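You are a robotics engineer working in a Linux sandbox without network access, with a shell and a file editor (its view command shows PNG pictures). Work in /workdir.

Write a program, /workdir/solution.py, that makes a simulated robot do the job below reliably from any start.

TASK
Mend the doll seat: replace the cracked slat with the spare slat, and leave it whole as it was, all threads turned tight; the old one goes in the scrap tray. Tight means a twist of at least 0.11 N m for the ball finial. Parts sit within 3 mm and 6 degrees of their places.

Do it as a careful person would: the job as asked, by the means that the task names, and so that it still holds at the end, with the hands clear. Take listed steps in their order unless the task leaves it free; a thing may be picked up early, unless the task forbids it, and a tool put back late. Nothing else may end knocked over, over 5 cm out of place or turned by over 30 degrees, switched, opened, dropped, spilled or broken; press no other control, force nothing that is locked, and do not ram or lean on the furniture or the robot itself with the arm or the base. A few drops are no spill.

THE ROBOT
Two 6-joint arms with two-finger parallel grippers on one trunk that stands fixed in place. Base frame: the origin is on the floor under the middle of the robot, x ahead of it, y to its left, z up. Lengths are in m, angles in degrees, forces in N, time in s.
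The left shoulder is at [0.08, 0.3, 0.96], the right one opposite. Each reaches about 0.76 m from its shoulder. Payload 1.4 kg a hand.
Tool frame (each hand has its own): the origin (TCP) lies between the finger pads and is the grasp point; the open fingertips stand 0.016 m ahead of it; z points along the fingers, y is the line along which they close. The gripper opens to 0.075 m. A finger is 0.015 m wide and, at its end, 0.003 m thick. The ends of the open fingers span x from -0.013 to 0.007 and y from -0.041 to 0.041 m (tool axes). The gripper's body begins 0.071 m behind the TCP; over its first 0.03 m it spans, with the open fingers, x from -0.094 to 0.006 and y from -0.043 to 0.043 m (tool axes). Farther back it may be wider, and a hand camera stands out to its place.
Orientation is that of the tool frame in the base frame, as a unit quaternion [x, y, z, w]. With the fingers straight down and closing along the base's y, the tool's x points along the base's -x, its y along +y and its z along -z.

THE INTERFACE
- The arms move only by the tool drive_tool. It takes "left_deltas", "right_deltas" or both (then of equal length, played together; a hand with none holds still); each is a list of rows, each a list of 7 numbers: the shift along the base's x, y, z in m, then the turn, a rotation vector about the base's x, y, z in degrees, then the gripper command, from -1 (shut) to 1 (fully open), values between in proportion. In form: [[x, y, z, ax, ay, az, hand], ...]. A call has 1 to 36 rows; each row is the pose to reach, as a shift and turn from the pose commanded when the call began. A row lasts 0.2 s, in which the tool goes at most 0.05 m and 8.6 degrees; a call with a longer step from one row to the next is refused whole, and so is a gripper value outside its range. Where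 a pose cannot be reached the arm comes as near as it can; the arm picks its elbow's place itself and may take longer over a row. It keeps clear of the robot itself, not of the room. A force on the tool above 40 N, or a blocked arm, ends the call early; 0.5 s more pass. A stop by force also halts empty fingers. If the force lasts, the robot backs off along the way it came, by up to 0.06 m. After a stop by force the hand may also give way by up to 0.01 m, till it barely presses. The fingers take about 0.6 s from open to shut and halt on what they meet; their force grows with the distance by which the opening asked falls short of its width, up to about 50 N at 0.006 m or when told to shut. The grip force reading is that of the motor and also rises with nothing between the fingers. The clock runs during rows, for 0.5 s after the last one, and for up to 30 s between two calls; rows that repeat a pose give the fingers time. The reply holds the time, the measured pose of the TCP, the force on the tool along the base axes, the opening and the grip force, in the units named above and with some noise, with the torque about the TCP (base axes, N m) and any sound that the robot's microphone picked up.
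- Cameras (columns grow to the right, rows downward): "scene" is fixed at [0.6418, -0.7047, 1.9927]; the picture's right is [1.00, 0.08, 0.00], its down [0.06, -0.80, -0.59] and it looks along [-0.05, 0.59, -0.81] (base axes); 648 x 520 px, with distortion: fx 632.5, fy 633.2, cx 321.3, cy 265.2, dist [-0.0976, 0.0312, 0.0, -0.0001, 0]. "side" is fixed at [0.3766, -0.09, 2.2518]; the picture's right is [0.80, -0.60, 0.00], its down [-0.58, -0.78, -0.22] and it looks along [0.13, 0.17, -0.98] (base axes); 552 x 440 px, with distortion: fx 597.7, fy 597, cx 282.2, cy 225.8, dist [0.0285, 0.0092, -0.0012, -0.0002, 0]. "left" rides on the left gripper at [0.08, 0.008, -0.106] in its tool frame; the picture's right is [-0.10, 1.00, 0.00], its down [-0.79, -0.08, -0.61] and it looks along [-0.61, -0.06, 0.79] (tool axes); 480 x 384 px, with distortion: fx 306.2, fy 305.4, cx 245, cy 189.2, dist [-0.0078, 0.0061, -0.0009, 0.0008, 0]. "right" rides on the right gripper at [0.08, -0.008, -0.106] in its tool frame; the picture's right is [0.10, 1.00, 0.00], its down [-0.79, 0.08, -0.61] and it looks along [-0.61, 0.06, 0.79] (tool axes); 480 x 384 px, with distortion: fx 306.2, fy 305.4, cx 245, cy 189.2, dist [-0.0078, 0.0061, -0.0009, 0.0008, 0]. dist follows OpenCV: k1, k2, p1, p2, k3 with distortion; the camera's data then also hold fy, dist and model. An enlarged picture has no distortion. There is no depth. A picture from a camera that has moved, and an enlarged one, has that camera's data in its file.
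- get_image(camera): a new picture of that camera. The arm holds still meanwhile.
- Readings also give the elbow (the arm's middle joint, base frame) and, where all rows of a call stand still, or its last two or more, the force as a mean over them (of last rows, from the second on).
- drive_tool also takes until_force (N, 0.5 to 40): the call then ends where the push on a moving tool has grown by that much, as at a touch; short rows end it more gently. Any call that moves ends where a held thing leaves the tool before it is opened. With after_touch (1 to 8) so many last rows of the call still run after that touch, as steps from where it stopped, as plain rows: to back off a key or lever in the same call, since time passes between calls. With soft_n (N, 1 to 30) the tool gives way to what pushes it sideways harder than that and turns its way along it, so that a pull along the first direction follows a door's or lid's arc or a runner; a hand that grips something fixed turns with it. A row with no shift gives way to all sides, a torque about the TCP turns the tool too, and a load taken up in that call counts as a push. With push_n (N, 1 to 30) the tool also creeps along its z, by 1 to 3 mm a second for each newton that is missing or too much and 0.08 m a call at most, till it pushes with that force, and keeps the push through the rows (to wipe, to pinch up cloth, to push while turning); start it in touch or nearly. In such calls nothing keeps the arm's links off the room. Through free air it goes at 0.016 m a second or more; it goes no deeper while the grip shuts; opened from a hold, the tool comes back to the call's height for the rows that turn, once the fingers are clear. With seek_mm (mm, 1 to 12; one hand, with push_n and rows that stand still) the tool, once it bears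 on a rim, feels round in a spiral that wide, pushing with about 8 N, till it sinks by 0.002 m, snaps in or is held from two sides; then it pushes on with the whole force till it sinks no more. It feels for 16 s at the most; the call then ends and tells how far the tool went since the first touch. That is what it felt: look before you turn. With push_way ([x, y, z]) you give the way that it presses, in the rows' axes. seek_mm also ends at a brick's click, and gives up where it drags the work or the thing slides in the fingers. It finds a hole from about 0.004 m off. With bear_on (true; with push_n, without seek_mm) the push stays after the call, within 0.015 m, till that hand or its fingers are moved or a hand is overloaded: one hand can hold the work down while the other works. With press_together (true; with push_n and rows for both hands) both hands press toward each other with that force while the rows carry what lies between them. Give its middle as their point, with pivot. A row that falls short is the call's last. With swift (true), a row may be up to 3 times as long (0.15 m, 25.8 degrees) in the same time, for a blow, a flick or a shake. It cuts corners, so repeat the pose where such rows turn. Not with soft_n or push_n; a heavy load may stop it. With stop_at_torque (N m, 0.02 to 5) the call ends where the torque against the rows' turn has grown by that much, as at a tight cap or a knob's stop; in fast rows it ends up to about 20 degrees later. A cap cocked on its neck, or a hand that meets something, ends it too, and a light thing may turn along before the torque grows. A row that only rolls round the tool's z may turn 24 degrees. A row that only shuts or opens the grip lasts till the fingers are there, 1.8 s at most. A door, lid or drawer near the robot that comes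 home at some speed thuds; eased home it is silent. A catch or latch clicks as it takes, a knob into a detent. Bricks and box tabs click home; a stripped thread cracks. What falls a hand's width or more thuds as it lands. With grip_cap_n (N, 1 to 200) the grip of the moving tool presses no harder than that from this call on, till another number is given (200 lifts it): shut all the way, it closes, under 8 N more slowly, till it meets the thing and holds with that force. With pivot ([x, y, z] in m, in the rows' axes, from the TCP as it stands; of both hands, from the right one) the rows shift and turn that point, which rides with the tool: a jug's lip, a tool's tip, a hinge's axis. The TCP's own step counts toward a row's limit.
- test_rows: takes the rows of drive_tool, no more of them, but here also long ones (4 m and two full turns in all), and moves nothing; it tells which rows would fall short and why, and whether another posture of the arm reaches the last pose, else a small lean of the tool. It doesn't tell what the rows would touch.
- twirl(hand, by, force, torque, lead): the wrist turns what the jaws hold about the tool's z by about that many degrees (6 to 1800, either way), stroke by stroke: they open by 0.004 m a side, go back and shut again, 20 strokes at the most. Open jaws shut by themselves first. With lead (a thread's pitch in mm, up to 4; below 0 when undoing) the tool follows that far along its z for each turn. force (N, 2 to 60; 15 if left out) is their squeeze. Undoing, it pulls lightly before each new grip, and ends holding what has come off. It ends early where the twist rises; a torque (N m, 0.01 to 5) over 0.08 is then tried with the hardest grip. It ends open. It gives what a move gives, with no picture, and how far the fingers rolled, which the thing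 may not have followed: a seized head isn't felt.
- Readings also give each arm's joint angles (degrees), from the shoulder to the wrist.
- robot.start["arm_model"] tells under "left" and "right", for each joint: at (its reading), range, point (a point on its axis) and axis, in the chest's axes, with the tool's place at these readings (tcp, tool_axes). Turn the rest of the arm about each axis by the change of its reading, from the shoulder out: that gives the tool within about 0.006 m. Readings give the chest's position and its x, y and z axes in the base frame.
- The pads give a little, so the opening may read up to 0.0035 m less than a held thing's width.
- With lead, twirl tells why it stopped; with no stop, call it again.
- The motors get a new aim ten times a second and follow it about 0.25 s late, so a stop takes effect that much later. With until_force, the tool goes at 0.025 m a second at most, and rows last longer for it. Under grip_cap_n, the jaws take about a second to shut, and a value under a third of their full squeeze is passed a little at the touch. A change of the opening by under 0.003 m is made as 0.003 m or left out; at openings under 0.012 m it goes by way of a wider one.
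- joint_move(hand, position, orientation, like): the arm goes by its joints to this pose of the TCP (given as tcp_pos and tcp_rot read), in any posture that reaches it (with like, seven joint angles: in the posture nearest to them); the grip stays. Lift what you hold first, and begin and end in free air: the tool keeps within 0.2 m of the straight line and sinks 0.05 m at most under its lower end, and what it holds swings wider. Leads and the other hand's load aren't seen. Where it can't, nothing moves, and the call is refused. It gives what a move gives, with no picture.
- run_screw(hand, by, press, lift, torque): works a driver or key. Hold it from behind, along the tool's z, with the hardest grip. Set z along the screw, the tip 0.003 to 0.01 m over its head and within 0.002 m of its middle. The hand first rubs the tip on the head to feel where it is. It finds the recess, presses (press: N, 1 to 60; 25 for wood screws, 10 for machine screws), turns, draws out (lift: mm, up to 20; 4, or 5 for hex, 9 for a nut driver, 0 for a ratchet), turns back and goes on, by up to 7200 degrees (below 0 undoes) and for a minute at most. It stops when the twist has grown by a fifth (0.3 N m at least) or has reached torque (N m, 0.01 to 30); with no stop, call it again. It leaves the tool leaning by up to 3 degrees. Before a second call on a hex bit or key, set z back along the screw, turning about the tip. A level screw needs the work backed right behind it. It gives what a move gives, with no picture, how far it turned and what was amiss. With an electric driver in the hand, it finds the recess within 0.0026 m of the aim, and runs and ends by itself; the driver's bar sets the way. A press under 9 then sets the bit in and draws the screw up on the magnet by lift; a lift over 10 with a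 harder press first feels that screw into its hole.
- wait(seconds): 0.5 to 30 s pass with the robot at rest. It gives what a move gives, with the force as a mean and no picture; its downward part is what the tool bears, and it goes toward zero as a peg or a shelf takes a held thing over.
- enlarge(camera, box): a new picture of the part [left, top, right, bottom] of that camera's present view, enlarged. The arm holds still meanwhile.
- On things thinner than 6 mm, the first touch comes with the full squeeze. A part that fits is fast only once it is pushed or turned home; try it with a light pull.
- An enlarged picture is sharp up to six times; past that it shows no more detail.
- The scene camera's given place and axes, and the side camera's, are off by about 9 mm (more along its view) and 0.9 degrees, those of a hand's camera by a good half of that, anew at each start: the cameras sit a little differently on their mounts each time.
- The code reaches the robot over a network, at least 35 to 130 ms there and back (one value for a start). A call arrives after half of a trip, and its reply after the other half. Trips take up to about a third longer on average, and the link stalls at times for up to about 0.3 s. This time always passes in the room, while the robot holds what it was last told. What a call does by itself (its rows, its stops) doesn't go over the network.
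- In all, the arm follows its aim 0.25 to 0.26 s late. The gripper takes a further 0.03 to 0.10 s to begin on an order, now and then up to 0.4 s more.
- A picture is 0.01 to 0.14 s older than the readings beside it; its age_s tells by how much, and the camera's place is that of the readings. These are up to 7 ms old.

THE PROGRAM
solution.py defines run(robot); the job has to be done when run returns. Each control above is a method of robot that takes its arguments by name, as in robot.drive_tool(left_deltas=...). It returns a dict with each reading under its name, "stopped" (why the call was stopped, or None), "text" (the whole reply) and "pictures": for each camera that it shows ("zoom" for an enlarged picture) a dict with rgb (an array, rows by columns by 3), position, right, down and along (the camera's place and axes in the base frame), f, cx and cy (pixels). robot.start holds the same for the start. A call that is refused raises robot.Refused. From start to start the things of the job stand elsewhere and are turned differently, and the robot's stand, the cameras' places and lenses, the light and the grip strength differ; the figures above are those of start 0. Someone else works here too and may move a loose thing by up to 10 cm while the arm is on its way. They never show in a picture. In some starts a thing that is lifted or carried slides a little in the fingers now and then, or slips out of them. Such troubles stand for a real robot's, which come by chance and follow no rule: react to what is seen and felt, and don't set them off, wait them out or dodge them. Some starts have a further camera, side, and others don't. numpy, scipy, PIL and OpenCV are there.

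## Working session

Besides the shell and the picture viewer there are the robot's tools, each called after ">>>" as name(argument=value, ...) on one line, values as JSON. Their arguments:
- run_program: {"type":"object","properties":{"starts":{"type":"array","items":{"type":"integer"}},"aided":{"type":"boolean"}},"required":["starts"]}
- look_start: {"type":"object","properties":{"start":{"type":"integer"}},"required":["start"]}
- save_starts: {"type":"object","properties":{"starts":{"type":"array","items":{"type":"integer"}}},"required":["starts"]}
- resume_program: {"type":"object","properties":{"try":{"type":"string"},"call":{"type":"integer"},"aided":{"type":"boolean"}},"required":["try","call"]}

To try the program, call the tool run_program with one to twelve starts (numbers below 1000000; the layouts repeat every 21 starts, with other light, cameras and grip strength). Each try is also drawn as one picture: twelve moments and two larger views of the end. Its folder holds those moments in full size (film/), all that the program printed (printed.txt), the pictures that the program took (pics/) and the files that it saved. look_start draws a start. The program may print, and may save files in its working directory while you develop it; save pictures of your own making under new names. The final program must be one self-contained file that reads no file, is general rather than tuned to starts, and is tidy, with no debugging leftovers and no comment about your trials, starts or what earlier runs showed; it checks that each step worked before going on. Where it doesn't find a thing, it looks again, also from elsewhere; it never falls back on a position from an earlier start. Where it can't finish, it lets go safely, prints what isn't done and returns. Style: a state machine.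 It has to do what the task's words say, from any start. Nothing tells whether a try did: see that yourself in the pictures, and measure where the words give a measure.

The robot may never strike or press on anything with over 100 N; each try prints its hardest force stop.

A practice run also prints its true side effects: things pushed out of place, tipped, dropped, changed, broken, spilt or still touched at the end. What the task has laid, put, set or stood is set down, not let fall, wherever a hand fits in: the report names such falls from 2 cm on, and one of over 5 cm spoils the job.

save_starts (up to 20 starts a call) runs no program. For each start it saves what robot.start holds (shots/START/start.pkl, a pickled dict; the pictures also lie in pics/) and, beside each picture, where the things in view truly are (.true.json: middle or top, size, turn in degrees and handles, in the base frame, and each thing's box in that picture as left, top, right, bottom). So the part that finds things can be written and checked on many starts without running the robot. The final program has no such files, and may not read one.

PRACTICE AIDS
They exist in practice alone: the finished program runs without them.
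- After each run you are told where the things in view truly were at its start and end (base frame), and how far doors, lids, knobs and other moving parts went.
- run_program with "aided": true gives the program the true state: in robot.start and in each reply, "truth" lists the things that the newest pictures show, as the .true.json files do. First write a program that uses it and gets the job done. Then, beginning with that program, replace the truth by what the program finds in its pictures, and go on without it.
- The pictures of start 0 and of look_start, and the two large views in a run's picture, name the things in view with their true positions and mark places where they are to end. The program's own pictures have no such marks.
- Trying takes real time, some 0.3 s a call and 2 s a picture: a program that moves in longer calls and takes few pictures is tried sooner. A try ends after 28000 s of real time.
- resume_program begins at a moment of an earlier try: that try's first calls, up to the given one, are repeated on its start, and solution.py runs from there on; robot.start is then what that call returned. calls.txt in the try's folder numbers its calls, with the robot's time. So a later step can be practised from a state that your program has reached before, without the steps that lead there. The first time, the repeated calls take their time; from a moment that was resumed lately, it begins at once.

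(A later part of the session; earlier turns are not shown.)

```bash
cd /workdir/dev; cat p5_scene.py
```

```text
# ---------------------------------------------------------------- the things on the table

PITCH, THREAD = 1.0 * MM, 6.1 * MM
BALL, BALL_RADIUS = np.array([0, 0, 0.0191]), 0.0119
STAND_TOP, RIDGE_TOP, PLATE_TOP, POST_TOP, STUD_TOP = 0.009, 0.021, 0.064, 0.166, 0.189
SEAT_TOP = TABLE + 0.211
SEAT_MIDDLE = np.array([0, -0.059, 0])
UPSIDE_DOWN = shift(z=0.034) @ turn(x=180)

SEATED, PARKED, HELD, SCRAPPED = "seated", "parked", "held", "scrapped"
STANDING, LYING = spread(2, 2, 0.2, 0.5, 0.2, 2), spread(2, 2, 2, 2, 2, 2)
GRIPPED, SLIDING = spread(1, 0.5, 1, 1, 1.5, 1), spread(2, 0.5, 2, 1, 3, 1)


def top_grips(*choices):
    """Grips on a bar's faces from either end, each given by mm back from the middle, mm up from the foot, and pitch."""
    return [turn(z=sense) @ shift(-back * MM, 0, up * MM) @ fingers_down(0, pitch)
            for back, up, pitch in choices for sense in (0, 180)]


def under_grips(*choices):
    """The like from below, for the hand that takes a bar over from the other."""
    return [turn(x=180) @ grip for grip in top_grips(*[(-ahead, -up, pitch) for ahead, up, pitch in choices])]


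def edge_grips(middle, thickness):
    """Grips across the edges of a bar that lies on its face; those with its foot to their right come first."""
    tips = shift(0, thickness / 2 - 4.5 * MM, middle) @ turn(x=90)
    return [turn(z=sense) @ tips @ fingers_down(yaw, pitch) @ shift(z=-0.0165)
            for yaw in (0, 180) for pitch in (0, 15, 30) for sense in (0, 180)]


def ball_grip(yaw, pitch, depth=0.009):
    """A grip on a finial with the fingertips this far past the middle of its ball."""
    return shift(*BALL) @ fingers_down(yaw, pitch) @ shift(0.001, 0, depth - 0.016)


@dataclass(eq=False)
class Kind:
    """What the parts of one sort have in common."""

    shape: list
    width: float            # between the pads, held by its faces
    girth: float            # the same, held by its edges
    lying: np.ndarray       # its pose on a surface when it has fallen over
    entry: float            # the height on the seat at which it engages
    depth: float            # how far under that height it has surely gone in
    reach: float            # from its middle to where it engages
    squeeze: float
    offsets: list           # in mm, away from the camera and to its left: where to try in turn
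    lead: np.ndarray        # how it is cocked on its way in
    grips: list = ()
    under: list = ()
    edges: list = ()


SLATS = Kind(back_slat(), width=0.008, girth=0.0208, lying=shift(z=0.004) @ turn(x=90) @ shift(z=-0.017),
             entry=POST_TOP, depth=0.0035, reach=0.062, squeeze=30,
             offsets=[(0, 0), (0, 0), (0, 0.5), (0, -0.5), (0, 0), (0, 0.9), (0, -0.9)],
             lead=shift(-1 * MM, 0, 3 * MM) @ turn(y=2.6),
             grips=top_grips((22, 29, 15), (16, 31, 20), (22, 32.5, 15), (16, 33, 20), (12, 33, 30), (20, 32, 0)),
             under=under_grips((35, 10, 20), (45, 10, 0), (-35, 10, 20)), edges=edge_grips(0.019, 0.008))
RAILS = Kind(top_rail(), width=0.022, girth=0.033, lying=shift(z=0.011) @ turn(x=90) @ shift(z=-0.0165),
             entry=STUD_TOP, depth=0.0035, reach=0.072, squeeze=30,
             offsets=[(0, 0), (-1, 0), (1, 0), (0, 0.8), (0, -0.8), (0, 0), (-2, 0), (2, 0)], lead=np.eye(4),
             grips=top_grips((35, 20.5, 10), (35, 20.5, 20), (30, 20.5, 30)),
             under=under_grips((40, 0, 10), (50, 0, 0), (-40, 0, 20)), edges=edge_grips(0.0165, 0.022))
FINIALS = Kind(ball_finial(), width=0.0238, girth=0.0238, lying=shift(z=BALL_RADIUS) @ turn(y=77) @ shift(*-BALL),
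               entry=STUD_TOP, depth=0.0012, reach=0.0, squeeze=20,
               offsets=[(0, 0), (0.7, 0), (-0.7, 0), (0, 0.5), (0, -0.5), (1.3, 0), (-1.3, 0), (0.6, 0.6), (-0.6, -0.6)],
               lead=shift(-0.5 * MM))
END_GRIPS = top_grips((0, 32, 0), (-20, 32, 0), (-40, 32, 0), (-40, 33, -12), (-45, 33, -24), (-45, 33, -36))
SEAT_GRIPS = top_grips((2, 20, 10), (2, 20, 20), (2, 20, 0))


def upright(frame):
    return tilt(frame) < 30


def by_edges(grip):
    return abs(grip[2, 1]) > 0.7


class Missing(Trouble):
    """A thing is not where it was."""

    def __init__(self, thing, where="to be seen"):
        super().__init__(f"the {thing.name} is not {where}")
        self.thing = thing


class Thing(Body):
    """Something that stands on the table."""

    def __init__(self, name, shape, local, sigma=None):
        super().__init__(local, shape, sigma=sigma)
        self.name, self.status, self.known = name, PARKED, False


class Part(Thing):
    """A piece that comes off the seat."""

    def __init__(self, name, kind, home):
        super().__init__(name, kind.shape, home)
        self.kind, self.home = kind, home
        self.undone, self.tight = 0.0, True

    @property
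    def homes(self):
        """Its place in the seat, one and the other way round."""
        return self.home, self.home @ turn(z=180)

    @property
    def at_home(self):
        return self.status == SEATED and abs(self.local[2, 3] - self.home[2, 3]) < 3 * MM

    @property
    def grip(self):
        """The tool's pose on the part while it is held."""
        return inverse(self.local)

    def width(self, grip):
        return self.kind.girth if by_edges(grip) else self.kind.width

    def course(self, home):
        """The two ends of its way in or out, given the lower one."""
        return [home, raised(home, STUD_TOP - self.home[2, 3])]

    def hang(self, status, parent, sigma):
        """Leave the part where it is, but let it go with another body from now on."""
        self.status, self.known = status, True
        self.place(self.world if parent is None else inverse(parent.world) @ self.world, parent, sigma)


class Scene:
    """Where everything is, kept up to date from the hands' cameras."""

    def __init__(self, arms):
        self.arms = arms
        self.seat = Thing("seat", FRAME, on_table(0, 0), spread(3, 3, 0.1, 0.1, 0.1, 2))
        self.stand = Thing("slat stand", STAND, on_table(0, 0), spread(1, 1, 0.1, 0.1, 0.1, 0.5))
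        self.tray = Thing("scrap tray", TRAY, on_table(0, 0), spread(3, 3, 0.1, 0.1, 0.1, 1.5))
        self.slats = [Part(f"{name} slat", SLATS, shift(z=PLATE_TOP + 0.034 * level))
                      for level, name in enumerate(("lowest", "middle", "top"))]
        self.rail = Part("top rail", RAILS, shift(z=POST_TOP))
        self.finials = [Part(f"{name} finial", FINIALS, shift(x, 0, 0.180))
                        for name, x in (("right", -0.072), ("left", 0.072))]
        for part in (*self.slats, self.rail, *self.finials):
            self.put_home(part)
        self.spare = Part("spare slat", SLATS, self.slats[0].home)
        self.parts = [*self.slats, self.rail, *self.finials, self.spare]
        self.work_place = None

    @property
    def things(self):
        """Everything whose place is known, but for what has been scrapped."""
        return [thing for thing in (self.seat, self.stand, self.tray, *self.parts)
                if (self.seat if thing.status == SEATED else thing).known and thing.status != SCRAPPED]

    @property
    def lost(self):
        return [thing for thing in (self.stand, self.seat, self.tray, *self.parts) if not thing.known]

    def group(self, root):
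        return [root] + [part for part in self.parts if part.parent is root]

    def held(self, arm):
        return [part for part in self.parts if part.parent is arm.body]

    def on_seat(self, part):
        return inverse(self.seat.world) @ part.world

    def engaged(self, part):
        """Whether the part is in its grooves or on its studs."""
        frame = self.on_seat(part)
        inline = np.linalg.norm(frame[:2, 3] - part.home[:2, 3]) < 8 * MM and upright(frame)
        return inline and -5 * MM < frame[2, 3] - part.home[2, 3] and frame[2, 3] < STUD_TOP + 3 * MM

    def put_home(self, part, height=None):
        """Note that the part is in the seat: in its place, or at this height over it."""
        part.status, part.known = SEATED, True
        local = part.home if height is None else raised(part.home, height - part.home[2, 3])
        rise = 2.0 if part.kind is FINIALS else 0.5
        part.place(local, self.seat, spread(0.3, 0.3, rise, 0.3, 0.3, 0.3))

    def put_aside(self, part):
        """Note that the part stands or lies where it is."""
        frame = part.world
        x, y = carry(inverse(self.stand.world), frame[:3, 3])[:2]
        level = on_table(*frame[:2, 3], heading(frame)) @ shift(z=STAND_TOP * (abs(x) < 0.11 and abs(y) < 0.14))
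        stands = upright(frame) and abs(frame[2, 3] - level[2, 3]) < 0.012
        if stands:
            part.place(level)
        elif part.kind is FINIALS and not upright(frame):
            axis = turn(z=np.arctan2(frame[1, 2], frame[0, 2]) / DEG) @ turn(y=tilt(frame))
            part.place(shift(*carry(frame, BALL)) @ axis @ shift(*-BALL))
        part.hang(PARKED, None, STANDING if stands else LYING)

    def lose(self, thing):
        """Note that the thing has to be looked for."""
        if thing.status == HELD:
            thing.hang(PARKED, None, LYING)
        thing.known = False

    def clearance(self, tool, opening, load=(), ignore=()):
        """The gap that the hand at this pose, with its (part, grip) load, leaves to everything else."""
        pieces = hand_bodies(tool, opening)
        lowest = min(carry(piece.world, solid.points)[:, 2].min() for piece in pieces for solid in piece.shape)
        skipped = [part for part, _ in load] + list(ignore)
        pieces += [Body(inverse(grip), part.shape, pieces[0]) for part, grip in load]
        return min(0.04 if lowest > TABLE - 2 * MM else lowest - TABLE, clearance(pieces, [Body(np.eye(4), TRUNK)]),
                   clearance(pieces + [Body(tool, FOREARM)], [thing for thing in self.things if thing not in skipped]))

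    # ---- keeping track

    @staticmethod
    def best_fit(trials, bodies, target, enough=2.0, rate=None):
        """Run trials, each of which sets up and gives a fit, and keep the one that suits the target best."""
        before, best = [(body, body.local) for body in bodies], None
        for trial in trials:
            for body, local in before:
                body.local = local
            fit = trial()
            found, expected = fit.support(*target)
            score = rate(found, expected) if rate else fit.score(target) + 0.3 * fit.score()
            if best is None or score > best[0]:
                best = score, fit, found, expected, [body.local for body in bodies]
            if found >= enough * expected and best[1] is fit:
                break
        for body, local in zip(bodies, best[4]):
            body.local = local
        return best[1:4]

    def look(self, arm, target, details=(), blur=8.0, loose=None):
        """Fit the hand and the things to a new picture, and to enlargements round (body, point, zoom) details.

        A loose part is one that may have swivelled between the pads."""
        shot, things, hand = arm.shoot(), self.things, arm.body
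        for other in self.arms:
            other.body.sigma = None
        hand.place(arm.tool, sigma=arm.uncertainty())
        for thing in things:
            if thing.status == PARKED:
                thing.expected = thing.local
        views, bodies = [shot.view(hand)], things + [hand]
        for other in self.arms:
            views[0].screens += [] if other is arm else hand_bodies(other.tool, other.opening)
        before = [body.local for body in bodies]

        def trial(x, y, width):
            hand.local = hand.expected @ shift(x, y)
            return Fit(views, things, width)

        def swivel(gripped, angle):
            loose.place(shift(z=0.008) @ turn(y=angle) @ shift(z=-0.008) @ gripped, hand, SLIDING)
            return Fit(views, things, 5.0)

        starts = [(0, 0, blur), (0, 0, 4.0), (0, 0, 24.0)]
        starts += [(0.012 * x, 0.012 * y, 10.0) for x, y in ((0, 1), (0, -1), (1, 0), (-1, 0))]
        fit, found, expected = self.best_fit([partial(trial, *start) for start in starts], bodies,
                                             self.group(target), 0.75)
        if expected >= 12 and found < 0.45 * expected:
            show(fit, self, arm)  # dev
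            for body, local in zip(bodies, before):
                body.local = local
            raise Missing(target)
        if loose:
            self.best_fit([partial(swivel, loose.local, angle) for angle in (0, 6, -6, 12, -12, 20, -20)], bodies, [loose])
            loose.expected = loose.local
        if details:
            boxes = [views[0].box(carry(body.world, point), zoom) for body, point, zoom in details]
            fit = Fit(views + [arm.shoot(box).view(hand) for box in boxes], things, 5.0)
        arm.believe(hand.world, shot.angles)
        show(fit, self, arm)  # dev
        return fit

    def apart(self, part, fit):
        """The held part's pose on the seat by these pictures, allowing that the seat may have been lifted along."""
        seat, hand = self.seat, part.parent
        before = [(body, body.local, body.sigma) for body in (*self.group(seat), hand, part)]
        seat.place(seat.local, sigma=spread(6, 6, 6, 4, 4, 3))
        hand.sigma = None
        Fit(fit.views, self.group(seat) + [part], 10.0)
        result = self.on_seat(part)
        for body, local, sigma in before:
            body.local, body.sigma = local, sigma
        return result

    # ---- searching

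    def views(self, shots):
        """These pictures, each hung on a tool of its own that carries what the hand holds."""
        views = [shot.view(shot.tool()) for shot in shots]
        for shot, view in zip(shots, views):
            view.screens += [Body(part.local, part.shape, view.camera.parent) for part in self.held(shot.arm)]
        return views

    def resting(self):
        return [thing for thing in self.things if thing.status != HELD]

    def fits_in(self, part, frame):
        """Whether nothing else takes up the room that the part would need in this pose."""
        others = [other for other in self.resting() if other is not part] + [Body(self.seat.world, UNDER_SEAT)]
        lowest = min(carry(frame, solid.points)[:, 2].min() for solid in part.shape)
        return lowest > TABLE - 6 * MM and clearance([Body(frame, part.shape)], others) > -4 * MM

    def settle(self, root, views, options, sigma, least, share):
        """Try a thing at these (pose, view) options; gives the best fit, if enough of the thing's edges show in it."""
        group, usual, small = self.group(root), root.sigma, root in self.parts
        shown = group + self.resting()
        bodies = shown + [view.camera.parent for view in views]
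        before = [body.local for body in bodies]

        def trial(frame, view):
            root.place(frame, sigma=sigma)
            fit = Fit([view], shown, 8.0 if small else 16.0)
            if not small:
                return fit
            return Fit([other for other in views if other is view or other.shows(root.world[:3, 3])], shown, 9.0)

        def rate(found, expected):
            return found - 0.7 * expected if found >= least and self.fits_in(root, root.world) else -np.inf

        trials = [partial(trial, *option) for option in options]
        fit, found, expected = self.best_fit(trials, bodies, group, rate=rate if small else None)
        note("find", root.name, found, expected, len(fit.views), (root.world[:3, 3] * 1e3).round(), round(tilt(root.world)), round(heading(root.world)))  # dev
        root.known = found >= max(least, share * expected) and (not small or self.fits_in(root, root.world))
        if not root.known:
            for body, local in zip(bodies, before):
                body.local = local
        root.place(root.local, sigma=usual)
        return fit if root.known else None

    def likely(self, root, views, rests, count):
        """The (pose, view) options that suit the colours best, for a thing that rests like one of these frames."""
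        options, others, last = [], self.resting(), root.local
        for root.local in rests:
            options += [(*guess, view) for view in views for guess in guesses(view, root, self.group(root), others, 3)]
        root.local = last
        taken = Body(self.seat.world, UNDER_SEAT if self.seat.known else ())
        options = [option for option in options if clearance([Body(option[1], root.shape)], [taken]) > -6 * MM]
        return [option[1:] for option in sorted(options, key=lambda option: -option[0])[:count]]

    def find(self, thing, shots):
        """Search these pictures for the seat, the stand or the tray; tells whether it is there."""
        views = self.views(shots)
        options = self.likely(thing, views, [on_table(0, 0)], 8)
        fit = self.settle(thing, views, options, spread(25, 25, 0.1, 0.1, 0.1, 12), 50, 0.6)
        if fit:
            shot = shots[views.index(fit.views[0])]
            shot.arm.believe(fit.views[0].camera.parent.world, shot.angles)
        return thing.known

    def find_part(self, part, shots):
        """Search these pictures for a part that is back in the seat, or stands or lies somewhere."""
        views = self.views(shots)
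        if self.find_in_seat(part, views):
            return True
        if part.kind is FINIALS:
            options = self.ball_options(views)
        else:
            floors = [on_table(0, 0) @ shift(z=height) for height in (0, STAND_TOP, RIDGE_TOP, PLATE_TOP)]
            options = self.likely(part, views, floors[:2], 4)
            options += self.likely(part, views, [floor @ part.kind.lying for floor in floors[:1] + floors[2:]], 8)
        if options and self.settle(part, views, options, spread(8, 8, 8, 8, 8, 8), 20, 0.65):
            self.put_aside(part)
        return part.known

    def find_in_seat(self, part, views):
        if any(other.status == SEATED and other.home is part.home for other in self.parts):
            return False
        home = self.seat.world @ part.home
        rises = [THREAD, THREAD / 3] if part.kind is FINIALS else [0, part.kind.entry - part.home[2, 3]]
        nearest = min(views, key=lambda view: np.linalg.norm(view.project(home[:3, 3]) - view.middle))
        options = [(raised(home, rise), nearest) for rise in rises]
        if self.settle(part, views, options, spread(1, 1, 4, 1, 2, 1), 20, 0.7):
            self.put_home(part, max(part.home[2, 3], self.on_seat(part)[2, 3]))
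            if part.kind is FINIALS:
                part.undone, part.tight = min(part.local[2, 3] - part.home[2, 3], THREAD), False
        return part.known

    def ball_options(self, views):
        """(pose, view) options for a finial that stands or lies where these pictures show something round."""
        balls = [(*guess, view) for view in views for floor in (STAND_TOP / 2, PLATE_TOP)
                 for guess in ball_guesses(view, self.resting(), BALL_RADIUS, TABLE + floor + BALL_RADIUS, 2)]
        rests = [np.eye(4)] + [turn(z=yaw) @ pose(matrix=FINIALS.lying[:3, :3]) for yaw in range(0, 360, 60)]
        return [(shift(*ball) @ rest @ shift(*-BALL), view)
                for _, ball, view in sorted(balls, key=lambda ball: -ball[0])[:4] for rest in rests]

    def adjust(self, shots, blur):
        """Make the arms' errors and the places of the large things agree with all these pictures."""
        roots, sightings = [thing for thing in (self.seat, self.stand, self.tray) if thing.known], []
        for shot in shots:
            tool, before = shot.tool(), [(thing, thing.local) for thing in self.things]
            fit = Fit([shot.view(tool)], self.things, blur)
            for root in roots:
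                found, expected = fit.support(*self.group(root))
                if found >= max(40, 0.65 * expected):
                    sightings.append((shot, root, inverse(root.world) @ tool.world))
            for thing, local in before:
                thing.local = local
        arms, frames = list(dict.fromkeys(shot.arm for shot in shots)), [root.local for root in roots]

        def misfit(values):
            errors, moves = values[:9 * len(arms)].reshape(-1, 9), values[9 * len(arms):].reshape(-1, 3)
            for arm, error in zip(arms, errors):
                error = arm.likely_errors @ error
                arm.error, arm.offset = error[:6], error[6:]
            for root, frame, (x, y, yaw) in zip(roots, frames, moves):
                root.local = frame @ shift(0.03 * x, 0.03 * y) @ turn(z=6 * yaw)
            return np.concatenate([values] + [gap(shot.arm.forward(shot.angles)[0], root.world @ tool)
                                              / spread(3, 3, 3, 0.6, 0.6, 0.6) for shot, root, tool in sightings])

        unknowns = np.zeros(9 * len(arms) + 3 * len(roots))
        result = least_squares(misfit, unknowns, loss="soft_l1", f_scale=2, max_nfev=12)
        misfit(result.x)
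        covariance = np.linalg.inv(result.jac.T @ result.jac)
        for at, arm in zip(range(0, 99, 9), arms):
            arm.doubt = arm.likely_errors @ covariance[at:at + 9, at:at + 9] @ arm.likely_errors.T
        note("adjust", len(sightings), round(result.cost, 1))  # dev
```

```bash
cd /workdir/dev; sed -n 1,330p p6_work.py
```

```text
# ---------------------------------------------------------------- working with one hand

TIGHT, THREAD_RATE = 0.21, 0.013    # the twist aimed for, in N m, and its rise for each degree
HARD, PRESS = 50, 20                # the grip, and the push that keeps the seat from turning along, in N
EASY = 10                           # degrees left to the joints' limits that count as ample
MARGIN = 0.018                      # how much wider than a part the fingers open


def azimuth(arm, position):
    out = position - arm.chain.points[0]
    return np.arctan2(out[1], out[0]) / DEG


class Stroke:
    """A turn of the hand about the upright through the ball between its fingers, as far as the arm can go."""

    def __init__(self, arm, ball, angle, pull):
        grasp = arm.tool
        centre = carry(grasp, carry(inverse(grasp), ball) * [1, 0, 1])
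        self.arm, self.sense, self.done = arm, np.sign(angle), 0.0
        self.angles, self.path = [0.0], [arm.joints()]
        for part in np.linspace(0, 1, int(abs(angle) / 2.5) + 2)[1:]:
            axis = shift(*centre + part * (pull + [0, 0, PITCH * angle / 360])) @ turn(z=part * angle)
            angles = arm.angles_for(axis @ shift(*-centre) @ grasp, self.path[-1])
            if arm.chain.room(angles) < 0.5:
                break
            self.angles.append(part * abs(angle))
            self.path.append(angles)
        if self.angles[-1] < abs(angle) / 4:
            raise Trouble(f"the {arm.side} arm has no room to turn")

    @property
    def finished(self):
        return abs(self.done) >= self.angles[-1]

    def advance(self, angle, press, ease=False):
        """Turn on by so many degrees at the most while pressing down; gives the twist felt."""
        begin = abs(self.done)
        end = min(begin + abs(angle), self.angles[-1])
        marks = np.linspace(begin, end, int((end - begin) / 7.4) + 2)
        path = np.transpose([np.interp(marks, self.angles, joint) for joint in np.transpose(self.path)])
        self.arm.bear(path, press, ease)
        self.done = self.sense * end
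        return self.arm.reading("moment")[2]


class Worker:
    """What one hand can do with the parts, checked by its camera."""

    def __init__(self, arm, scene, rest):
        self.arm, self.scene, self.rest_view = arm, scene, rest
        self.focus = None

    @property
    def load(self):
        """The part in this hand, if any."""
        return next(iter(self.scene.held(self.arm)), None)

    def has_slipped(self):
        return self.load is not None and self.arm.opening < 0.35 * self.load.width(self.load.grip)

    def look(self, *details, blur=8.0, loose=None):
        if self.has_slipped():
            raise Trouble(f"the {self.load.name} has slipped out of the fingers")
        return self.scene.look(self.arm, self.focus, details, blur, loose)

    def tool_for(self, body, goal):
        """The tool pose that takes this body, which goes with the hand, to the goal."""
        return goal @ inverse(body.world) @ self.arm.body.world

    # ---- getting about

    def leaned(self, tool, floor=0.0):
        """This pose, leaned outward till the arm reaches it and lifted till the fingers and their load clear a floor."""
        arm, load = self.arm, self.load
        out = turn(z=azimuth(arm, tool[:3, 3]))
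        inward = np.sign(wrap(heading(out) - heading(tool) - 180))
        hanging = [np.array([[0, 0, 0.02], [-0.095, 0, -0.055], [0.106, 0, -0.097]])]
        hanging = np.concatenate(hanging + [carry(load.local, solid.points) for solid in (load.shape if load else ())])
        for yaw, lean in product((0, 10, 25), range(0, 60, 3)):
            frame = out @ turn(y=-lean) @ inverse(out) @ turn(z=inward * yaw) @ pose(matrix=tool[:3, :3])
            frame[:3, 3] = *tool[:2, 3], max(tool[2, 3], floor - carry(frame, hanging)[:, 2].min())
            if arm.room(frame) > 3:
                return frame
        raise Trouble(f"the {arm.side} arm cannot reach {tool[:3, 3].round(3)}")

    def aloft(self, tool):
        """A pose over this one, clear of the trunk, from which the hand and its load pass over the seat."""
        out = (tool[:3, 3] - self.arm.chain.points[0]) * [1, 1, 0]
        return self.leaned(shift(*out * max(0.0, 0.23 / np.linalg.norm(out) - 1)) @ tool, SEAT_TOP + 0.025)

    def fly(self, goal):
        """Go up, and across by the joints to a pose over the goal."""
        arm = self.arm
        path = arm.plan([self.aloft(arm.tool)], 0.12)
        over = arm.angles_for(self.aloft(goal))
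        count = int(np.abs(over - path[-1]).max() / (6 * DEG)) + 1
        arm.go(path + list(np.linspace(path[-1], over, count + 1)[1:]))
        arm.anchor()

    def travel(self, goal, focus):
        """Come down to a pose that follows what the camera sees of the focus."""
        self.focus = focus
        self.fly(goal())
        self.look(blur=16.0)
        self.arm.move(self.leaned(goal()), speed=0.12)
        self.look(blur=12.0)

    def take_up(self, bearing, distance, height, yaw):
        """Go to a pose given round the shoulder."""
        self.fly(shift(*self.arm.chain.points[0][:2], height) @ turn(z=bearing) @ shift(distance) @ fingers_down(yaw))

    def rest(self):
        self.take_up(*self.rest_view)

    def tour(self, views):
        """A picture from each of these poses."""
        shots = []
        for view in views:
            self.take_up(*view)
            shots.append(self.arm.shoot())
        return shots

    def align(self, body, goal, tolerance, reach=0.0, details=(), rise=1.5 * MM):
        """Bring the hand, or the part in it, to a pose that follows what the camera sees."""
        arm = self.arm
        for _ in range(14):
            miss = gap(body.world, goal())
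            off, lean = np.linalg.norm(miss[:2]) + reach * abs(miss[5]), np.linalg.norm(miss[3:5]) / DEG
            note("align", mmdeg(miss))  # dev
            if off < tolerance and abs(miss[2]) < rise and lean < 2.0:
                return
            if off > 5 * MM or abs(miss[2]) > max(rise, 4 * MM) or lean > 2.0:
                arm.move(self.tool_for(body, goal()), speed=0.04)
            elif tilt(arm.tool) < 130:
                arm.nudge(arm.plan([self.tool_for(body, goal())], 1.0)[-1] - arm.joints())
            else:
                arm.nudge(self.wrist_step(body, miss * [1, 1, 1, 0, 0, reach > 0], abs(miss[2]) > 0.7 * rise))
            self.look(*details, blur=5.0)
        if np.linalg.norm(gap(body.world, goal())[:3]) > tolerance + rise + 3 * MM:
            raise Trouble(f"the {arm.side} hand does not get where it should")

    def swing(self, body, drop):
        """The shift to the side that sinking by this much will take back."""
        way = self.arm.jacobian(body.world[:3, 3])[:3, 1]
        return shift(*way[:2] / way[2] * drop)

    def wrist_step(self, body, miss, with_shoulder=False):
        """The change of the wrist's joints that makes good a small miss in place and heading; the shoulder mends height."""
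        rows, joints = ([0, 1, 2, 5], [1, 3, 4, 5]) if with_shoulder else ([0, 1, 5], [3, 4, 5])
        change = np.zeros(6)
        change[joints] = np.linalg.solve(self.arm.jacobian(body.world[:3, 3])[np.ix_(rows, joints)], miss[rows])
        return change / max(1.0, np.abs(change).max() / (5 * DEG))

    # ---- choosing grips and places

    def reach(self, grip, frames):
        """Degrees left to the joints' limits where the hand holds something in these poses by this grip."""
        return min(self.arm.room(raised(frame @ grip, rise)) for frame in frames for rise in (0, 0.012))

    def suits(self, part, grip, frames):
        """Whether the hand reaches the part in these poses by this grip without touching anything else."""
        return self.reach(grip, frames) > 3 and all(
            self.scene.clearance(frame @ grip, part.width(grip) + MARGIN, ignore=[part]) > 2 * MM for frame in frames)

    def lifts(self, part, grip, frame):
        """Whether this grip takes the part off the table at this pose."""
        if not self.suits(part, grip, [frame, raised(frame, 0.03)]):
            return False
        try:
            return self.arm.permits([self.leaned(raised(frame @ grip, rise)) for rise in (0.2, 0.1, 0.05, 0)])
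        except Trouble:
            return False

    def seat_grips(self, part, home):
        """The grips that take the part between this place in the seat and the seat's top, the easy ones first."""
        frames = part.course(self.scene.seat.world @ home)
        grips = [grip for grip in part.kind.grips if self.suits(part, grip, frames)]
        return sorted(grips, key=lambda grip: -min(EASY, self.reach(grip, frames)))

    def table_grips(self, part, frame):
        """Grips for the part in this pose on the table: those that serve for what comes next, and makeshifts."""
        if part.kind is not FINIALS:
            if upright(frame):
                return [grip for home in part.homes for grip in self.seat_grips(part, home)], END_GRIPS
            return part.kind.edges[:6], part.kind.edges[6:]
        if upright(frame):
            out = azimuth(self.arm, frame[:3, 3]) - heading(frame)
            return [[ball_grip(out + yaw, pitch) for yaw in (0, 30, -30, 60, -60, 90, -90)]
                    for pitch in (self.sweep(part)[0], 0)]
        return [[ball_grip(yaw, sense * pitch, 0.005) for pitch in pitches for yaw, sense in ((0, 1), (180, -1))]
                for pitches in ((34, 40, 45), (60, 77, 95, 110))]

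    def home_for(self, part):
        """The place in the seat, one or the other way round, to which the hand can take the part that it holds."""
        seat, homes = self.scene.seat.world, part.homes
        if part.kind is FINIALS:
            pitch, _, yaw = self.sweep(part)
            if abs(np.arcsin(-part.grip[2, 0]) / DEG - pitch) > 15:
                return None
            homes = [part.home @ turn(z=yaw - back + 180 - heading(seat) - heading(part.grip)) for back in (0, 10, 25)]
        return next((home for home in homes if self.suits(part, part.grip, part.course(seat @ home))), None)

    def places(self, part):
        """Poses in which the part in the hand could be set aside, the better ones first."""
        stand = self.scene.stand.world
        if part.kind is FINIALS:
            spots = [(x, y, STAND_TOP) for x in (0.093, -0.093) for y in (0.09, 0.025, -0.09)]
            spots += [(x, y, 0) for y in (0.29, 0.245, 0.2) for x in (0.1, 0.03, -0.04, 0.16)]
            spots = [shift(*spot) @ turn(z=azimuth(self.arm, spot)) for spot in carry(stand, spots)]
            facing = turn(z=180 - heading(part.grip))
            standing = [spot @ turn(z=yaw) @ facing for spot in spots for yaw in (0, 30, -30, 60, -60)]
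            rolled = turn(z=90 - np.arctan2(part.grip[1, 1], part.grip[0, 1]) / DEG)
            lying = [spot @ turn(z=yaw) @ part.kind.lying @ turn(z=sense) @ rolled
                     for spot in spots[6:] for yaw in (180, 120, -120, 90, -90) for sense in (0, 180)]
            return standing + lying if tilt(part.grip) > 130 else lying
        lanes = [(x, y, 0) for y in (0.245, 0.2, 0.16) for x in (0.04, 0, 0.08)]
        if by_edges(part.grip):
            lanes += [(x, y, 0) for y in (0.3, 0.22, 0.1) for x in (0.04, 0.2)]
            return [stand @ shift(*lane) @ turn(z=yaw) @ part.kind.lying @ turn(z=sense)
                    for lane in lanes for yaw in (0, 180, 30, 210) for sense in (0, 180)]
        lanes += [(x, y, STAND_TOP) for y in (0.127, -0.127) for x in (0, -0.02, 0.02)] + [(0.04, 0.29, 0)]
        return [stand @ shift(*lane) @ turn(z=sense) for lane in lanes for sense in (0, 180)]

    def free_places(self, part):
        """The places, roomy ones first, where the hand sets down its part and takes it again by a grip that serves."""
        scene = self.scene
        others = [thing for thing in scene.things if thing.status == PARKED and thing is not scene.stand]

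        def cramped(place):
            hand = hand_bodies(place @ part.grip, part.width(part.grip) + MARGIN) + [Body(place @ part.grip, FOREARM)]
            return -int(clearance(hand + [Body(place, part.shape)], [scene.seat], 0.03) / 0.0149)

        for place in sorted(self.places(part), key=cramped):
            if (clearance([Body(place, part.shape)], others) > 0.012 and self.lifts(part, part.grip, place)
                    and any(self.lifts(part, grip, place) for grip in self.table_grips(part, place)[0])):
                yield place

    def work_place(self):
        """Where the seat should stand for the work: where it is, unless the arm hardly gets over it there."""
        scene, seat = self.scene, self.scene.seat.world
        middle = shift(*carry(seat, SEAT_MIDDLE))
        inward = turn(z=azimuth(self.arm, seat[:3, 3]))[:3, 0]

        def ease(place):
            if clearance([Body(place, FRAME)], [scene.stand, scene.tray]) < 0.015 and place is not seat:
                return -90.0
            return min(EASY, *(max(self.reach(grip, part.course(place @ part.home)) for grip in part.kind.grips[:4])
                               for part in (scene.rail, scene.slats[0])))

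        steps = [(0.02, 0), (0.02, 10), (0.03, 18), (0.06, 18), (0.1, 18)]
        return max([seat] + [shift(*-way * inward) @ middle @ turn(z=yaw) @ inverse(middle) @ seat
                             for way, angle in steps for yaw in (angle, -angle)], key=ease)

    # ---- taking and setting down

    def close_on(self, part, grip, force):
        """Grip the part where it is."""
        arm = self.arm
        arm.set_opening(part.width(grip) + MARGIN)
        self.travel(lambda: raised(part.world @ grip, 0.03), part.parent or part)
        self.align(arm.body, lambda: self.leaned(raised(part.world @ grip, 0.025)), 3 * MM, rise=8 * MM)
        arm.move(part.world @ grip, speed=0.05)
        self.look()
        self.align(arm.body, lambda: part.world @ grip, 1.0 * MM, 0.03)
        if by_edges(grip):
            arm.touch_down()
        self.clasp(part, grip, force)
        self.look()

    def clasp(self, part, grip, force):
        if abs(self.arm.close(force) - part.width(grip) + 1.5 * MM) > 3.5 * MM:
            raise Missing(part, "between the fingers")

    def take(self, part, grip):
        self.close_on(part, grip, part.kind.squeeze)
        self.hold(part)

    def hold(self, part):
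        part.hang(HELD, self.arm.body, GRIPPED)

    def measure(self, part):
        """Look closely at how the part lies in the fingers."""
        self.hold(part)
        self.look(*self.details(part), loose=None if part.kind is FINIALS else part)
        self.hold(part)

    @staticmethod
    def details(part):
        if part.kind is FINIALS:
            return [(part, (0, 0, 0.004), 4)]
        return [(part, (end * part.kind.reach, 0, 0.008), 3) for end in (-1, 1)]

    def draw_out(self, part):
        """Lift the part in the hand straight off the seat."""
        scene, arm = self.scene, self.arm
        height = scene.on_seat(part)[2, 3]
        home = max(part.homes, key=lambda frame: frame[:3, 0] @ scene.on_seat(part)[:3, 0])
        if part.kind is FINIALS:
            home = part.home @ turn(z=heading(scene.on_seat(part)))
        while height < STUD_TOP + 3 * MM:
            step = min(0.04, STUD_TOP + 10 * MM - height)
            arm.move(self.tool_for(part, scene.seat.world @ raised(home, height + step - home[2, 3])), speed=0.03)
            rise = scene.apart(part, self.look(blur=12.0))[2, 3] - height
            note("out", round(rise * 1e3, 1), mmdeg(gap(home, scene.on_seat(part)))); tr(arm.link, part.name[-4:], "frame")  # dev
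            if rise < step / 4:
                raise Trouble(f"the {part.name} does not come out")
            height += rise

    def lift(self):
        """Lift the part in the hand off the table."""
        self.arm.move(raised(self.arm.tool, 0.03), speed=0.04)
        self.look()

    def set_down(self, part, place):
        """Put the part in the hand at this place and let go of it."""
        arm, stand = self.arm, self.scene.stand
        local = inverse(stand.world) @ place

        def over(height):
            return stand.world @ raised(local, height)

        def poised():
            return self.swing(part, min(part.world[2, 3] - place[2, 3], 8 * MM)) @ over(0.006)

        self.travel(lambda: self.tool_for(part, over(0.025)), stand)
        self.measure(part)
        arm.move(self.tool_for(part, poised()), speed=0.03)
```

```bash
cd /workdir/dev; sed -n 331,640p p6_work.py
```

```text
        self.look()
        self.align(part, poised, 2.5 * MM if local[2, 3] > 0.005 else 4 * MM, part.kind.reach, rise=12 * MM)
        arm.touch_down()
        self.look()
        note("down", mmdeg(gap(stand.world @ local, part.world))); tr(arm.link, part.name[-4:])  # dev
        self.let_go(part, self.scene.put_aside)

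    def let_go(self, part, settle):
        """Open, rise off the part and see that it stays."""
        arm = self.arm
        arm.set_opening(arm.opening + MARGIN + 1.5 * MM)
        settle(part)
        self.focus = part.parent or part
        arm.move(self.leaned(raised(arm.tool, 0.03)), speed=0.06)
        self.look()

    def lower_and_open(self, part):
        """Put the part down beside the stand, or in the tray, by touch alone."""
        arm, scene = self.arm, self.scene
        spot = carry(scene.stand.world, [0, 0.2, 0]) if arm.side == "left" else scene.tray.world[:3, 3]
        above = pose(spot, (turn(z=azimuth(arm, spot) + 180 - heading(arm.tool)) @ arm.tool)[:3, :3])
        self.fly(above)
        arm.move(self.leaned(above, TABLE + 0.045), speed=0.05)
        arm.touch_down(12)
        arm.set_opening(arm.opening + MARGIN)
        scene.lose(part)

    def lay_in_tray(self, slat):
        """Set the slat in the hand down in the tray, whichever way up it is held."""
        arm, scene, tray = self.arm, self.scene, self.scene.tray
        rests = np.eye(4), UPSIDE_DOWN, slat.kind.lying, slat.kind.lying @ turn(z=180)
        rest = max(rests, key=lambda frame: tilt(frame @ slat.grip))

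        def tool(place, height):
            return self.leaned(self.tool_for(slat, tray.world @ place), TABLE + height)

        def room(place):
            try:
                space = scene.clearance(tool(place, 0.016), slat.width(slat.grip) + MARGIN, [(slat, slat.grip)])
            except Trouble:
                return -1.0
            return space - 0.1 * np.linalg.norm(place[:2, 3])

        out = turn(z=azimuth(arm, tray.world[:3, 3]) - heading(tray.world))
        spots = product((0, 0.02), (-0.015, 0, 0.015), (-105, -90, -75, -30, 0, 30, 75, 90, 105, 150, 180, 210))
        place = max((out @ shift(-back, side) @ turn(z=yaw) @ rest for back, side, yaw in spots), key=room)
        note("tray place", mmdeg(gap(rest, place)), room(place))  # dev
        self.travel(lambda: tool(place, 0.05), tray)
        self.measure(slat)
        arm.move(tool(place, 0.012), speed=0.04)
        arm.touch_down()
        self.look()
        tr(arm.link, "crack")  # dev
        x, y, z = carry(inverse(tray.world) @ slat.world, [0, 0, 0.017])
        if abs(x) > 0.06 or abs(y) > 0.05 or z > 0.04:
            raise Trouble(f"the {slat.name} is not down in the tray")
        arm.set_opening(arm.opening + MARGIN + 4 * MM)
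        slat.hang(SCRAPPED, None, None)
        arm.move(arm.tool @ shift(z=-0.015), self.leaned(raised(arm.tool @ shift(z=-0.03), 0.05)), speed=0.05)

    def take_over(self, part, grip):
        """Grip the part that the other hand holds out."""
        arm, self.focus = self.arm, part
        arm.set_opening(part.width(grip) + 2 * MARGIN)
        self.fly(part.world @ grip @ shift(z=-0.08))
        self.look(blur=24.0)
        for distance in (0.04, 0.0):
            arm.move(part.world @ grip @ shift(z=-distance), speed=0.05)
            self.look()
        self.align(arm.body, lambda: part.world @ grip, 3 * MM, rise=2.5 * MM)
        self.clasp(part, grip, part.kind.squeeze)
        self.look()
        self.hold(part)

    def withdraw(self):
        """Open the empty hand a little more, back it off whatever it is near and take it to its rest."""
        arm = self.arm
        arm.set_opening(arm.opening + MARGIN * (1.0 if tilt(arm.tool) > 130 else 1.8))
        arm.move(self.leaned(arm.tool @ shift(z=-0.06)), speed=0.06)
        self.rest()

    def slide_seat(self, place):
        """Take the seat by its top rail and slide it to this place."""
        arm, scene, rail = self.arm, self.scene, self.scene.rail
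        frames = [rail.world, place @ rail.home]
        grips = [grip for grip in SEAT_GRIPS if self.suits(rail, grip, frames[:1])]
        if not grips:
            raise Trouble("the seat is out of reach")
        self.close_on(rail, max(grips, key=lambda grip: min(EASY, self.reach(grip, frames))), HARD)
        riding = inverse(arm.tool) @ scene.seat.world
        arm.move(raised(place @ inverse(riding), 1 * MM), speed=0.02)
        arm.relax()
        now = arm.tool @ riding
        scene.seat.place(on_table(*now[:2, 3], heading(now)), sigma=scene.seat.sigma)
        self.let_go(rail, scene.put_home)
        tr(arm.link, "frame")  # dev

    # ---- looking the seat over

    def face_seat(self, choice):
        """Look at the seat's back from one of the sides that the arm reaches; gives the fit with an enlargement."""
        arm, seat = self.arm, self.scene.seat
        middle = shift(*carry(seat.world, [0, 0, 0.118]))
        tools = [middle @ fingers_down(heading(seat.world) + side + askew, 25) @ shift(0.017, 0, -0.15)
                 for askew in (0, -20, 20, -35, 35) for side in (-90, 90)]
        tools = [tool for tool in tools if arm.room(tool) > 8] or tools
        self.focus = seat
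        self.fly(tools[choice % len(tools)])
        self.look(blur=16.0)
        return self.look((seat, (0, 0, 0.118), 2.5))

    # ---- putting parts into the seat

    def enter(self, part, home):
        """Start the part in the hand into its grooves or on to its studs."""
        arm, scene, kind = self.arm, self.scene, part.kind
        away = turn(z=heading(part.grip) + 180) if kind is FINIALS else turn(z=180 * (part.grip[0, 0] > 0))
        clear = STUD_TOP - kind.entry + 0.007

        def over(height, cocked=np.eye(4)):
            frame = raised(home, kind.entry + height - home[2, 3])
            return scene.seat.world @ frame @ away @ cocked @ inverse(away)

        def ends():
            """How high over the entry the part's two ends are."""
            return carry(inverse(over(0)) @ part.world, [(-kind.reach, 0, 0), (kind.reach, 0, 0)])[:, 2]

        def poised(x, y):
            return self.swing(part, ends().min()) @ over(0.003, shift(x * MM, y * MM) @ kind.lead)

        self.travel(lambda: self.tool_for(part, over(clear + 0.007)), scene.seat)
        self.measure(part)
        for offset in kind.offsets:
            self.align(part, lambda: over(clear), 1.5 * MM, kind.reach, rise=3 * MM)
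            arm.move(self.tool_for(part, over(0.004, kind.lead)), speed=0.02)
            self.measure(part)
            self.align(part, partial(poised, *offset), 0.3 * MM, kind.reach, self.details(part))
            push = np.zeros(6)
            if kind is SLATS:
                arm.sink(ends().min() + 4.5 * MM)
                self.measure(part)
                note("half", mmdeg(gap(over(0), part.world)), ends() * 1e3); tr(arm.link, part.name[-4:], "frame")  # dev
                push = self.wrist_step(part, np.r_[(part.world @ away)[:3, 0] * 5 * MM, 0, 0, 0])
            arm.sink(ends().max() + 7 * MM, push)
            self.measure(part)
            note("sunk", offset, mmdeg(gap(np.eye(4), inverse(over(0) @ away) @ part.world @ away)), ends() * 1e3); tr(arm.link, part.name[-4:], "frame")  # dev
            if ends().max() < -kind.depth:
                return
            arm.move(raised(arm.tool, 0.008), speed=0.02)
            arm.move(self.tool_for(part, over(clear)), speed=0.02)
            self.measure(part)
        raise Trouble(f"the {part.name} does not go in")

    def slide_home(self, part, home):
        """Lower the entered part to its place and let go of it."""
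        arm, scene = self.arm, self.scene
        height = scene.on_seat(part)[2, 3] - home[2, 3]
        while height > 7 * MM:
            step = min(0.03, height - 2 * MM)
            arm.move(self.tool_for(part, scene.seat.world @ raised(home, height - step)), speed=0.03)
            self.look(blur=10.0)
            note("home", mmdeg(gap(home, scene.on_seat(part)))); tr(arm.link, part.name[-4:], "frame")  # dev
            height, before = scene.on_seat(part)[2, 3] - home[2, 3], height
            if before - height < step / 4:
                raise Trouble(f"the {part.name} sticks on its way down")
        arm.touch_down()
        self.look()
        note("home", mmdeg(gap(home, scene.on_seat(part)))); tr(arm.link, part.name[-4:], "frame")  # dev
        if scene.on_seat(part)[2, 3] - home[2, 3] > 8 * MM:
            raise Trouble(f"the {part.name} sticks short of its place")
        self.let_go(part, scene.put_home)

    # ---- threads

    def sweep(self, finial):
        """The pitch of the hand that gives the longest stroke round this finial, with the stroke's two headings."""
        arm, seat, best = self.arm, self.scene.seat.world, None
        frames = [shift(*raised(seat @ finial.home, rise)[:3, 3]) for rise in (0, 0.018)]
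        middle = azimuth(arm, frames[0][:3, 3])
        for pitch in (0, 10, 20, 30, 36):
            half = 0
            while half < 85 and all(arm.at_ease(frame @ ball_grip(middle + side * (half + 5), pitch))
                                    for frame in frames for side in (-1, 0, 1)):
                half += 5
            if best is None or half > best[0] + 5:
                best = half, pitch
            if half >= 80:
                break
        return best[1], middle - best[0], middle + best[0]

    def surround(self, finial, sense):
        """Bring the open fingers about the ball, ready for a stroke in this sense; gives the stroke's angle."""
        arm, scene = self.arm, self.scene
        pitch, *ends = self.sweep(finial)
        if ends[1] - ends[0] < 30:
            raise Trouble(f"the {finial.name} is out of reach")
        yaw = ends[0] if sense > 0 else ends[1]

        def round_ball(angle):
            return shift(*finial.world[:3, 3]) @ ball_grip(angle, pitch)

        if np.linalg.norm(arm.tool[:3, 3] - carry(finial.world, BALL)) > 0.02:
            arm.set_opening(0.04)
            self.travel(lambda: raised(round_ball(yaw), 0.03), scene.seat)
        else:
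            arm.set_opening(0.037)
            out = azimuth(arm, finial.world[:3, 3])
            now = out + wrap(heading(arm.tool) + 180 - out)
            arm.move(*map(round_ball, np.linspace(now, yaw, int(abs(now - yaw) / 7.4) + 2)[1:]))
            self.look()
        self.align(arm.body, lambda: round_ball(yaw), 2.0 * MM, rise=3.0 * MM)
        note("height", round(finial.local[2, 3] * 1e3, 2), round(finial.undone * 1e3, 2), pitch, round(ends[1] - ends[0])); tr(arm.link, "finial", "frame")  # dev
        return sense * (ends[1] - ends[0])

    def stroke(self, finial, angle, force):
        """Grip the finial for a turn, which also draws the seat back if it has wandered."""
        self.clasp(finial, np.eye(4), force)
        pull = (carry(self.scene.work_place, finial.home[:3, 3]) - finial.world[:3, 3]) * [1, 1, 0]
        length = np.clip(np.linalg.norm(pull) - 1 * MM, 0, (6 if 1 * MM < finial.undone < THREAD - 1.5 * MM else 3) * MM)
        length *= finial.undone > 0.3 * MM
        return Stroke(self.arm, carry(finial.world, BALL), angle, pull * length / (np.linalg.norm(pull) + 1e-9))

    def turned(self, finial, angle):
        """Book a turn of the finial along its thread."""
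        finial.undone += PITCH * angle / 360
        lowest = finial.home[2, 3]
        self.scene.put_home(finial, np.clip(finial.local[2, 3] + PITCH * angle / 360, lowest, lowest + THREAD))

    def unscrew(self, finial):
        """Turn the finial off its stud; ends with it in the hand."""
        for _ in range(100):
            angle = self.surround(finial, 1)
            stroke = self.stroke(finial, angle, HARD if finial.tight else finial.kind.squeeze)
            if finial.tight:
                stroke.advance(0.5, PRESS)
                stroke.advance(20, PRESS)
                finial.tight = False
            stroke.advance(angle, 2, ease=True)
            self.turned(finial, stroke.done)
            if finial.undone > THREAD - 0.5 * MM and self.comes_off(finial):
                return
            if finial.undone > 1.7 * THREAD:
                break
        finial.undone = THREAD / 2
        raise Trouble(f"the {finial.name} does not come off")

    def comes_off(self, finial):
        """Whether the gripped finial is off its thread; if it may be, a small lift shows whether the seat stays behind."""
        arm, scene, lowest = self.arm, self.scene, finial.home[2, 3]
        self.look()
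        before, begin = finial.local[2, 3], arm.tool
        for _ in range(2):
            self.measure(finial)
        seen = scene.on_seat(finial)[2, 3] - lowest
        note("seen", round(finial.undone * 1e3, 2), mmdeg(gap(finial.home, scene.on_seat(finial)))[:3]); tr(arm.link, "finial", "frame")  # dev
        if finial.undone > THREAD + 0.2 * MM or seen > THREAD + 2.2 * MM:
            arm.move(raised(arm.tool, 0.008), speed=0.02)
            height = scene.apart(finial, self.look(*self.details(finial), blur=12.0))[2, 3] - lowest
            note("lift", round(height * 1e3, 1)); tr(arm.link, "finial", "frame")  # dev
            if height > min(seen + 3 * MM, THREAD + 5 * MM):
                return True
            arm.move(begin, speed=0.02)
        scene.put_home(finial, before)
        return False

    def start_thread(self, finial):
        """Give the entered finial its first turn before the fingers leave it."""
        self.scene.put_home(finial, finial.home[2, 3] + THREAD)
        finial.undone = THREAD
        _, *ends = self.sweep(finial)
        stroke = self.stroke(finial, ends[0] - ends[1], finial.kind.squeeze)
        stroke.advance(ends[1] - ends[0], 4, ease=True)
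        self.turned(finial, stroke.done)

    def screw(self, finial):
        """Turn the finial down its stud till it is tight, and leave it."""
        while finial.undone > 1.0 * MM:
            angle = max(self.surround(finial, -1), -360 * (finial.undone - 0.9 * MM) / PITCH)
            stroke = self.stroke(finial, angle, finial.kind.squeeze)
            stroke.advance(angle, 4, ease=True)
            self.turned(finial, stroke.done)
        angles, idle = self.idle_twist(finial)
        while not finial.tight:
            if finial.undone < -4 * MM:
                raise Trouble(f"the {finial.name} does not get tight")
            stroke, felt = self.stroke(finial, self.surround(finial, -1), HARD), [0.0]
            while not stroke.finished and not finial.tight:
                twist = stroke.advance(np.clip((TIGHT - felt[-1]) / THREAD_RATE * 0.7, 2.5, 12), PRESS)
                felt.append(twist - np.interp(-stroke.done, angles, idle))
                finial.tight = min(felt[-2:]) > 0.85 * TIGHT and felt[-1] > TIGHT
            note("felt", round(stroke.done), np.array(felt[1:]))  # dev
            self.arm.relax()
            self.turned(finial, stroke.done)
        self.let_go(finial, self.scene.put_home)
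        tr(self.arm.link, "finial", "frame")  # dev

    def idle_twist(self, finial):
        """What the wrist's own friction reads along a stroke with open fingers, by angle."""
        angle = self.surround(finial, -1)
        stroke, readings = Stroke(self.arm, carry(finial.world, BALL), angle, np.zeros(3)), []
        while not stroke.finished:
            twist = stroke.advance(12, 0)
            readings.append((-stroke.done, twist))
        note("idle", np.array(readings)[:, 1])  # dev
        return np.transpose(readings)
```

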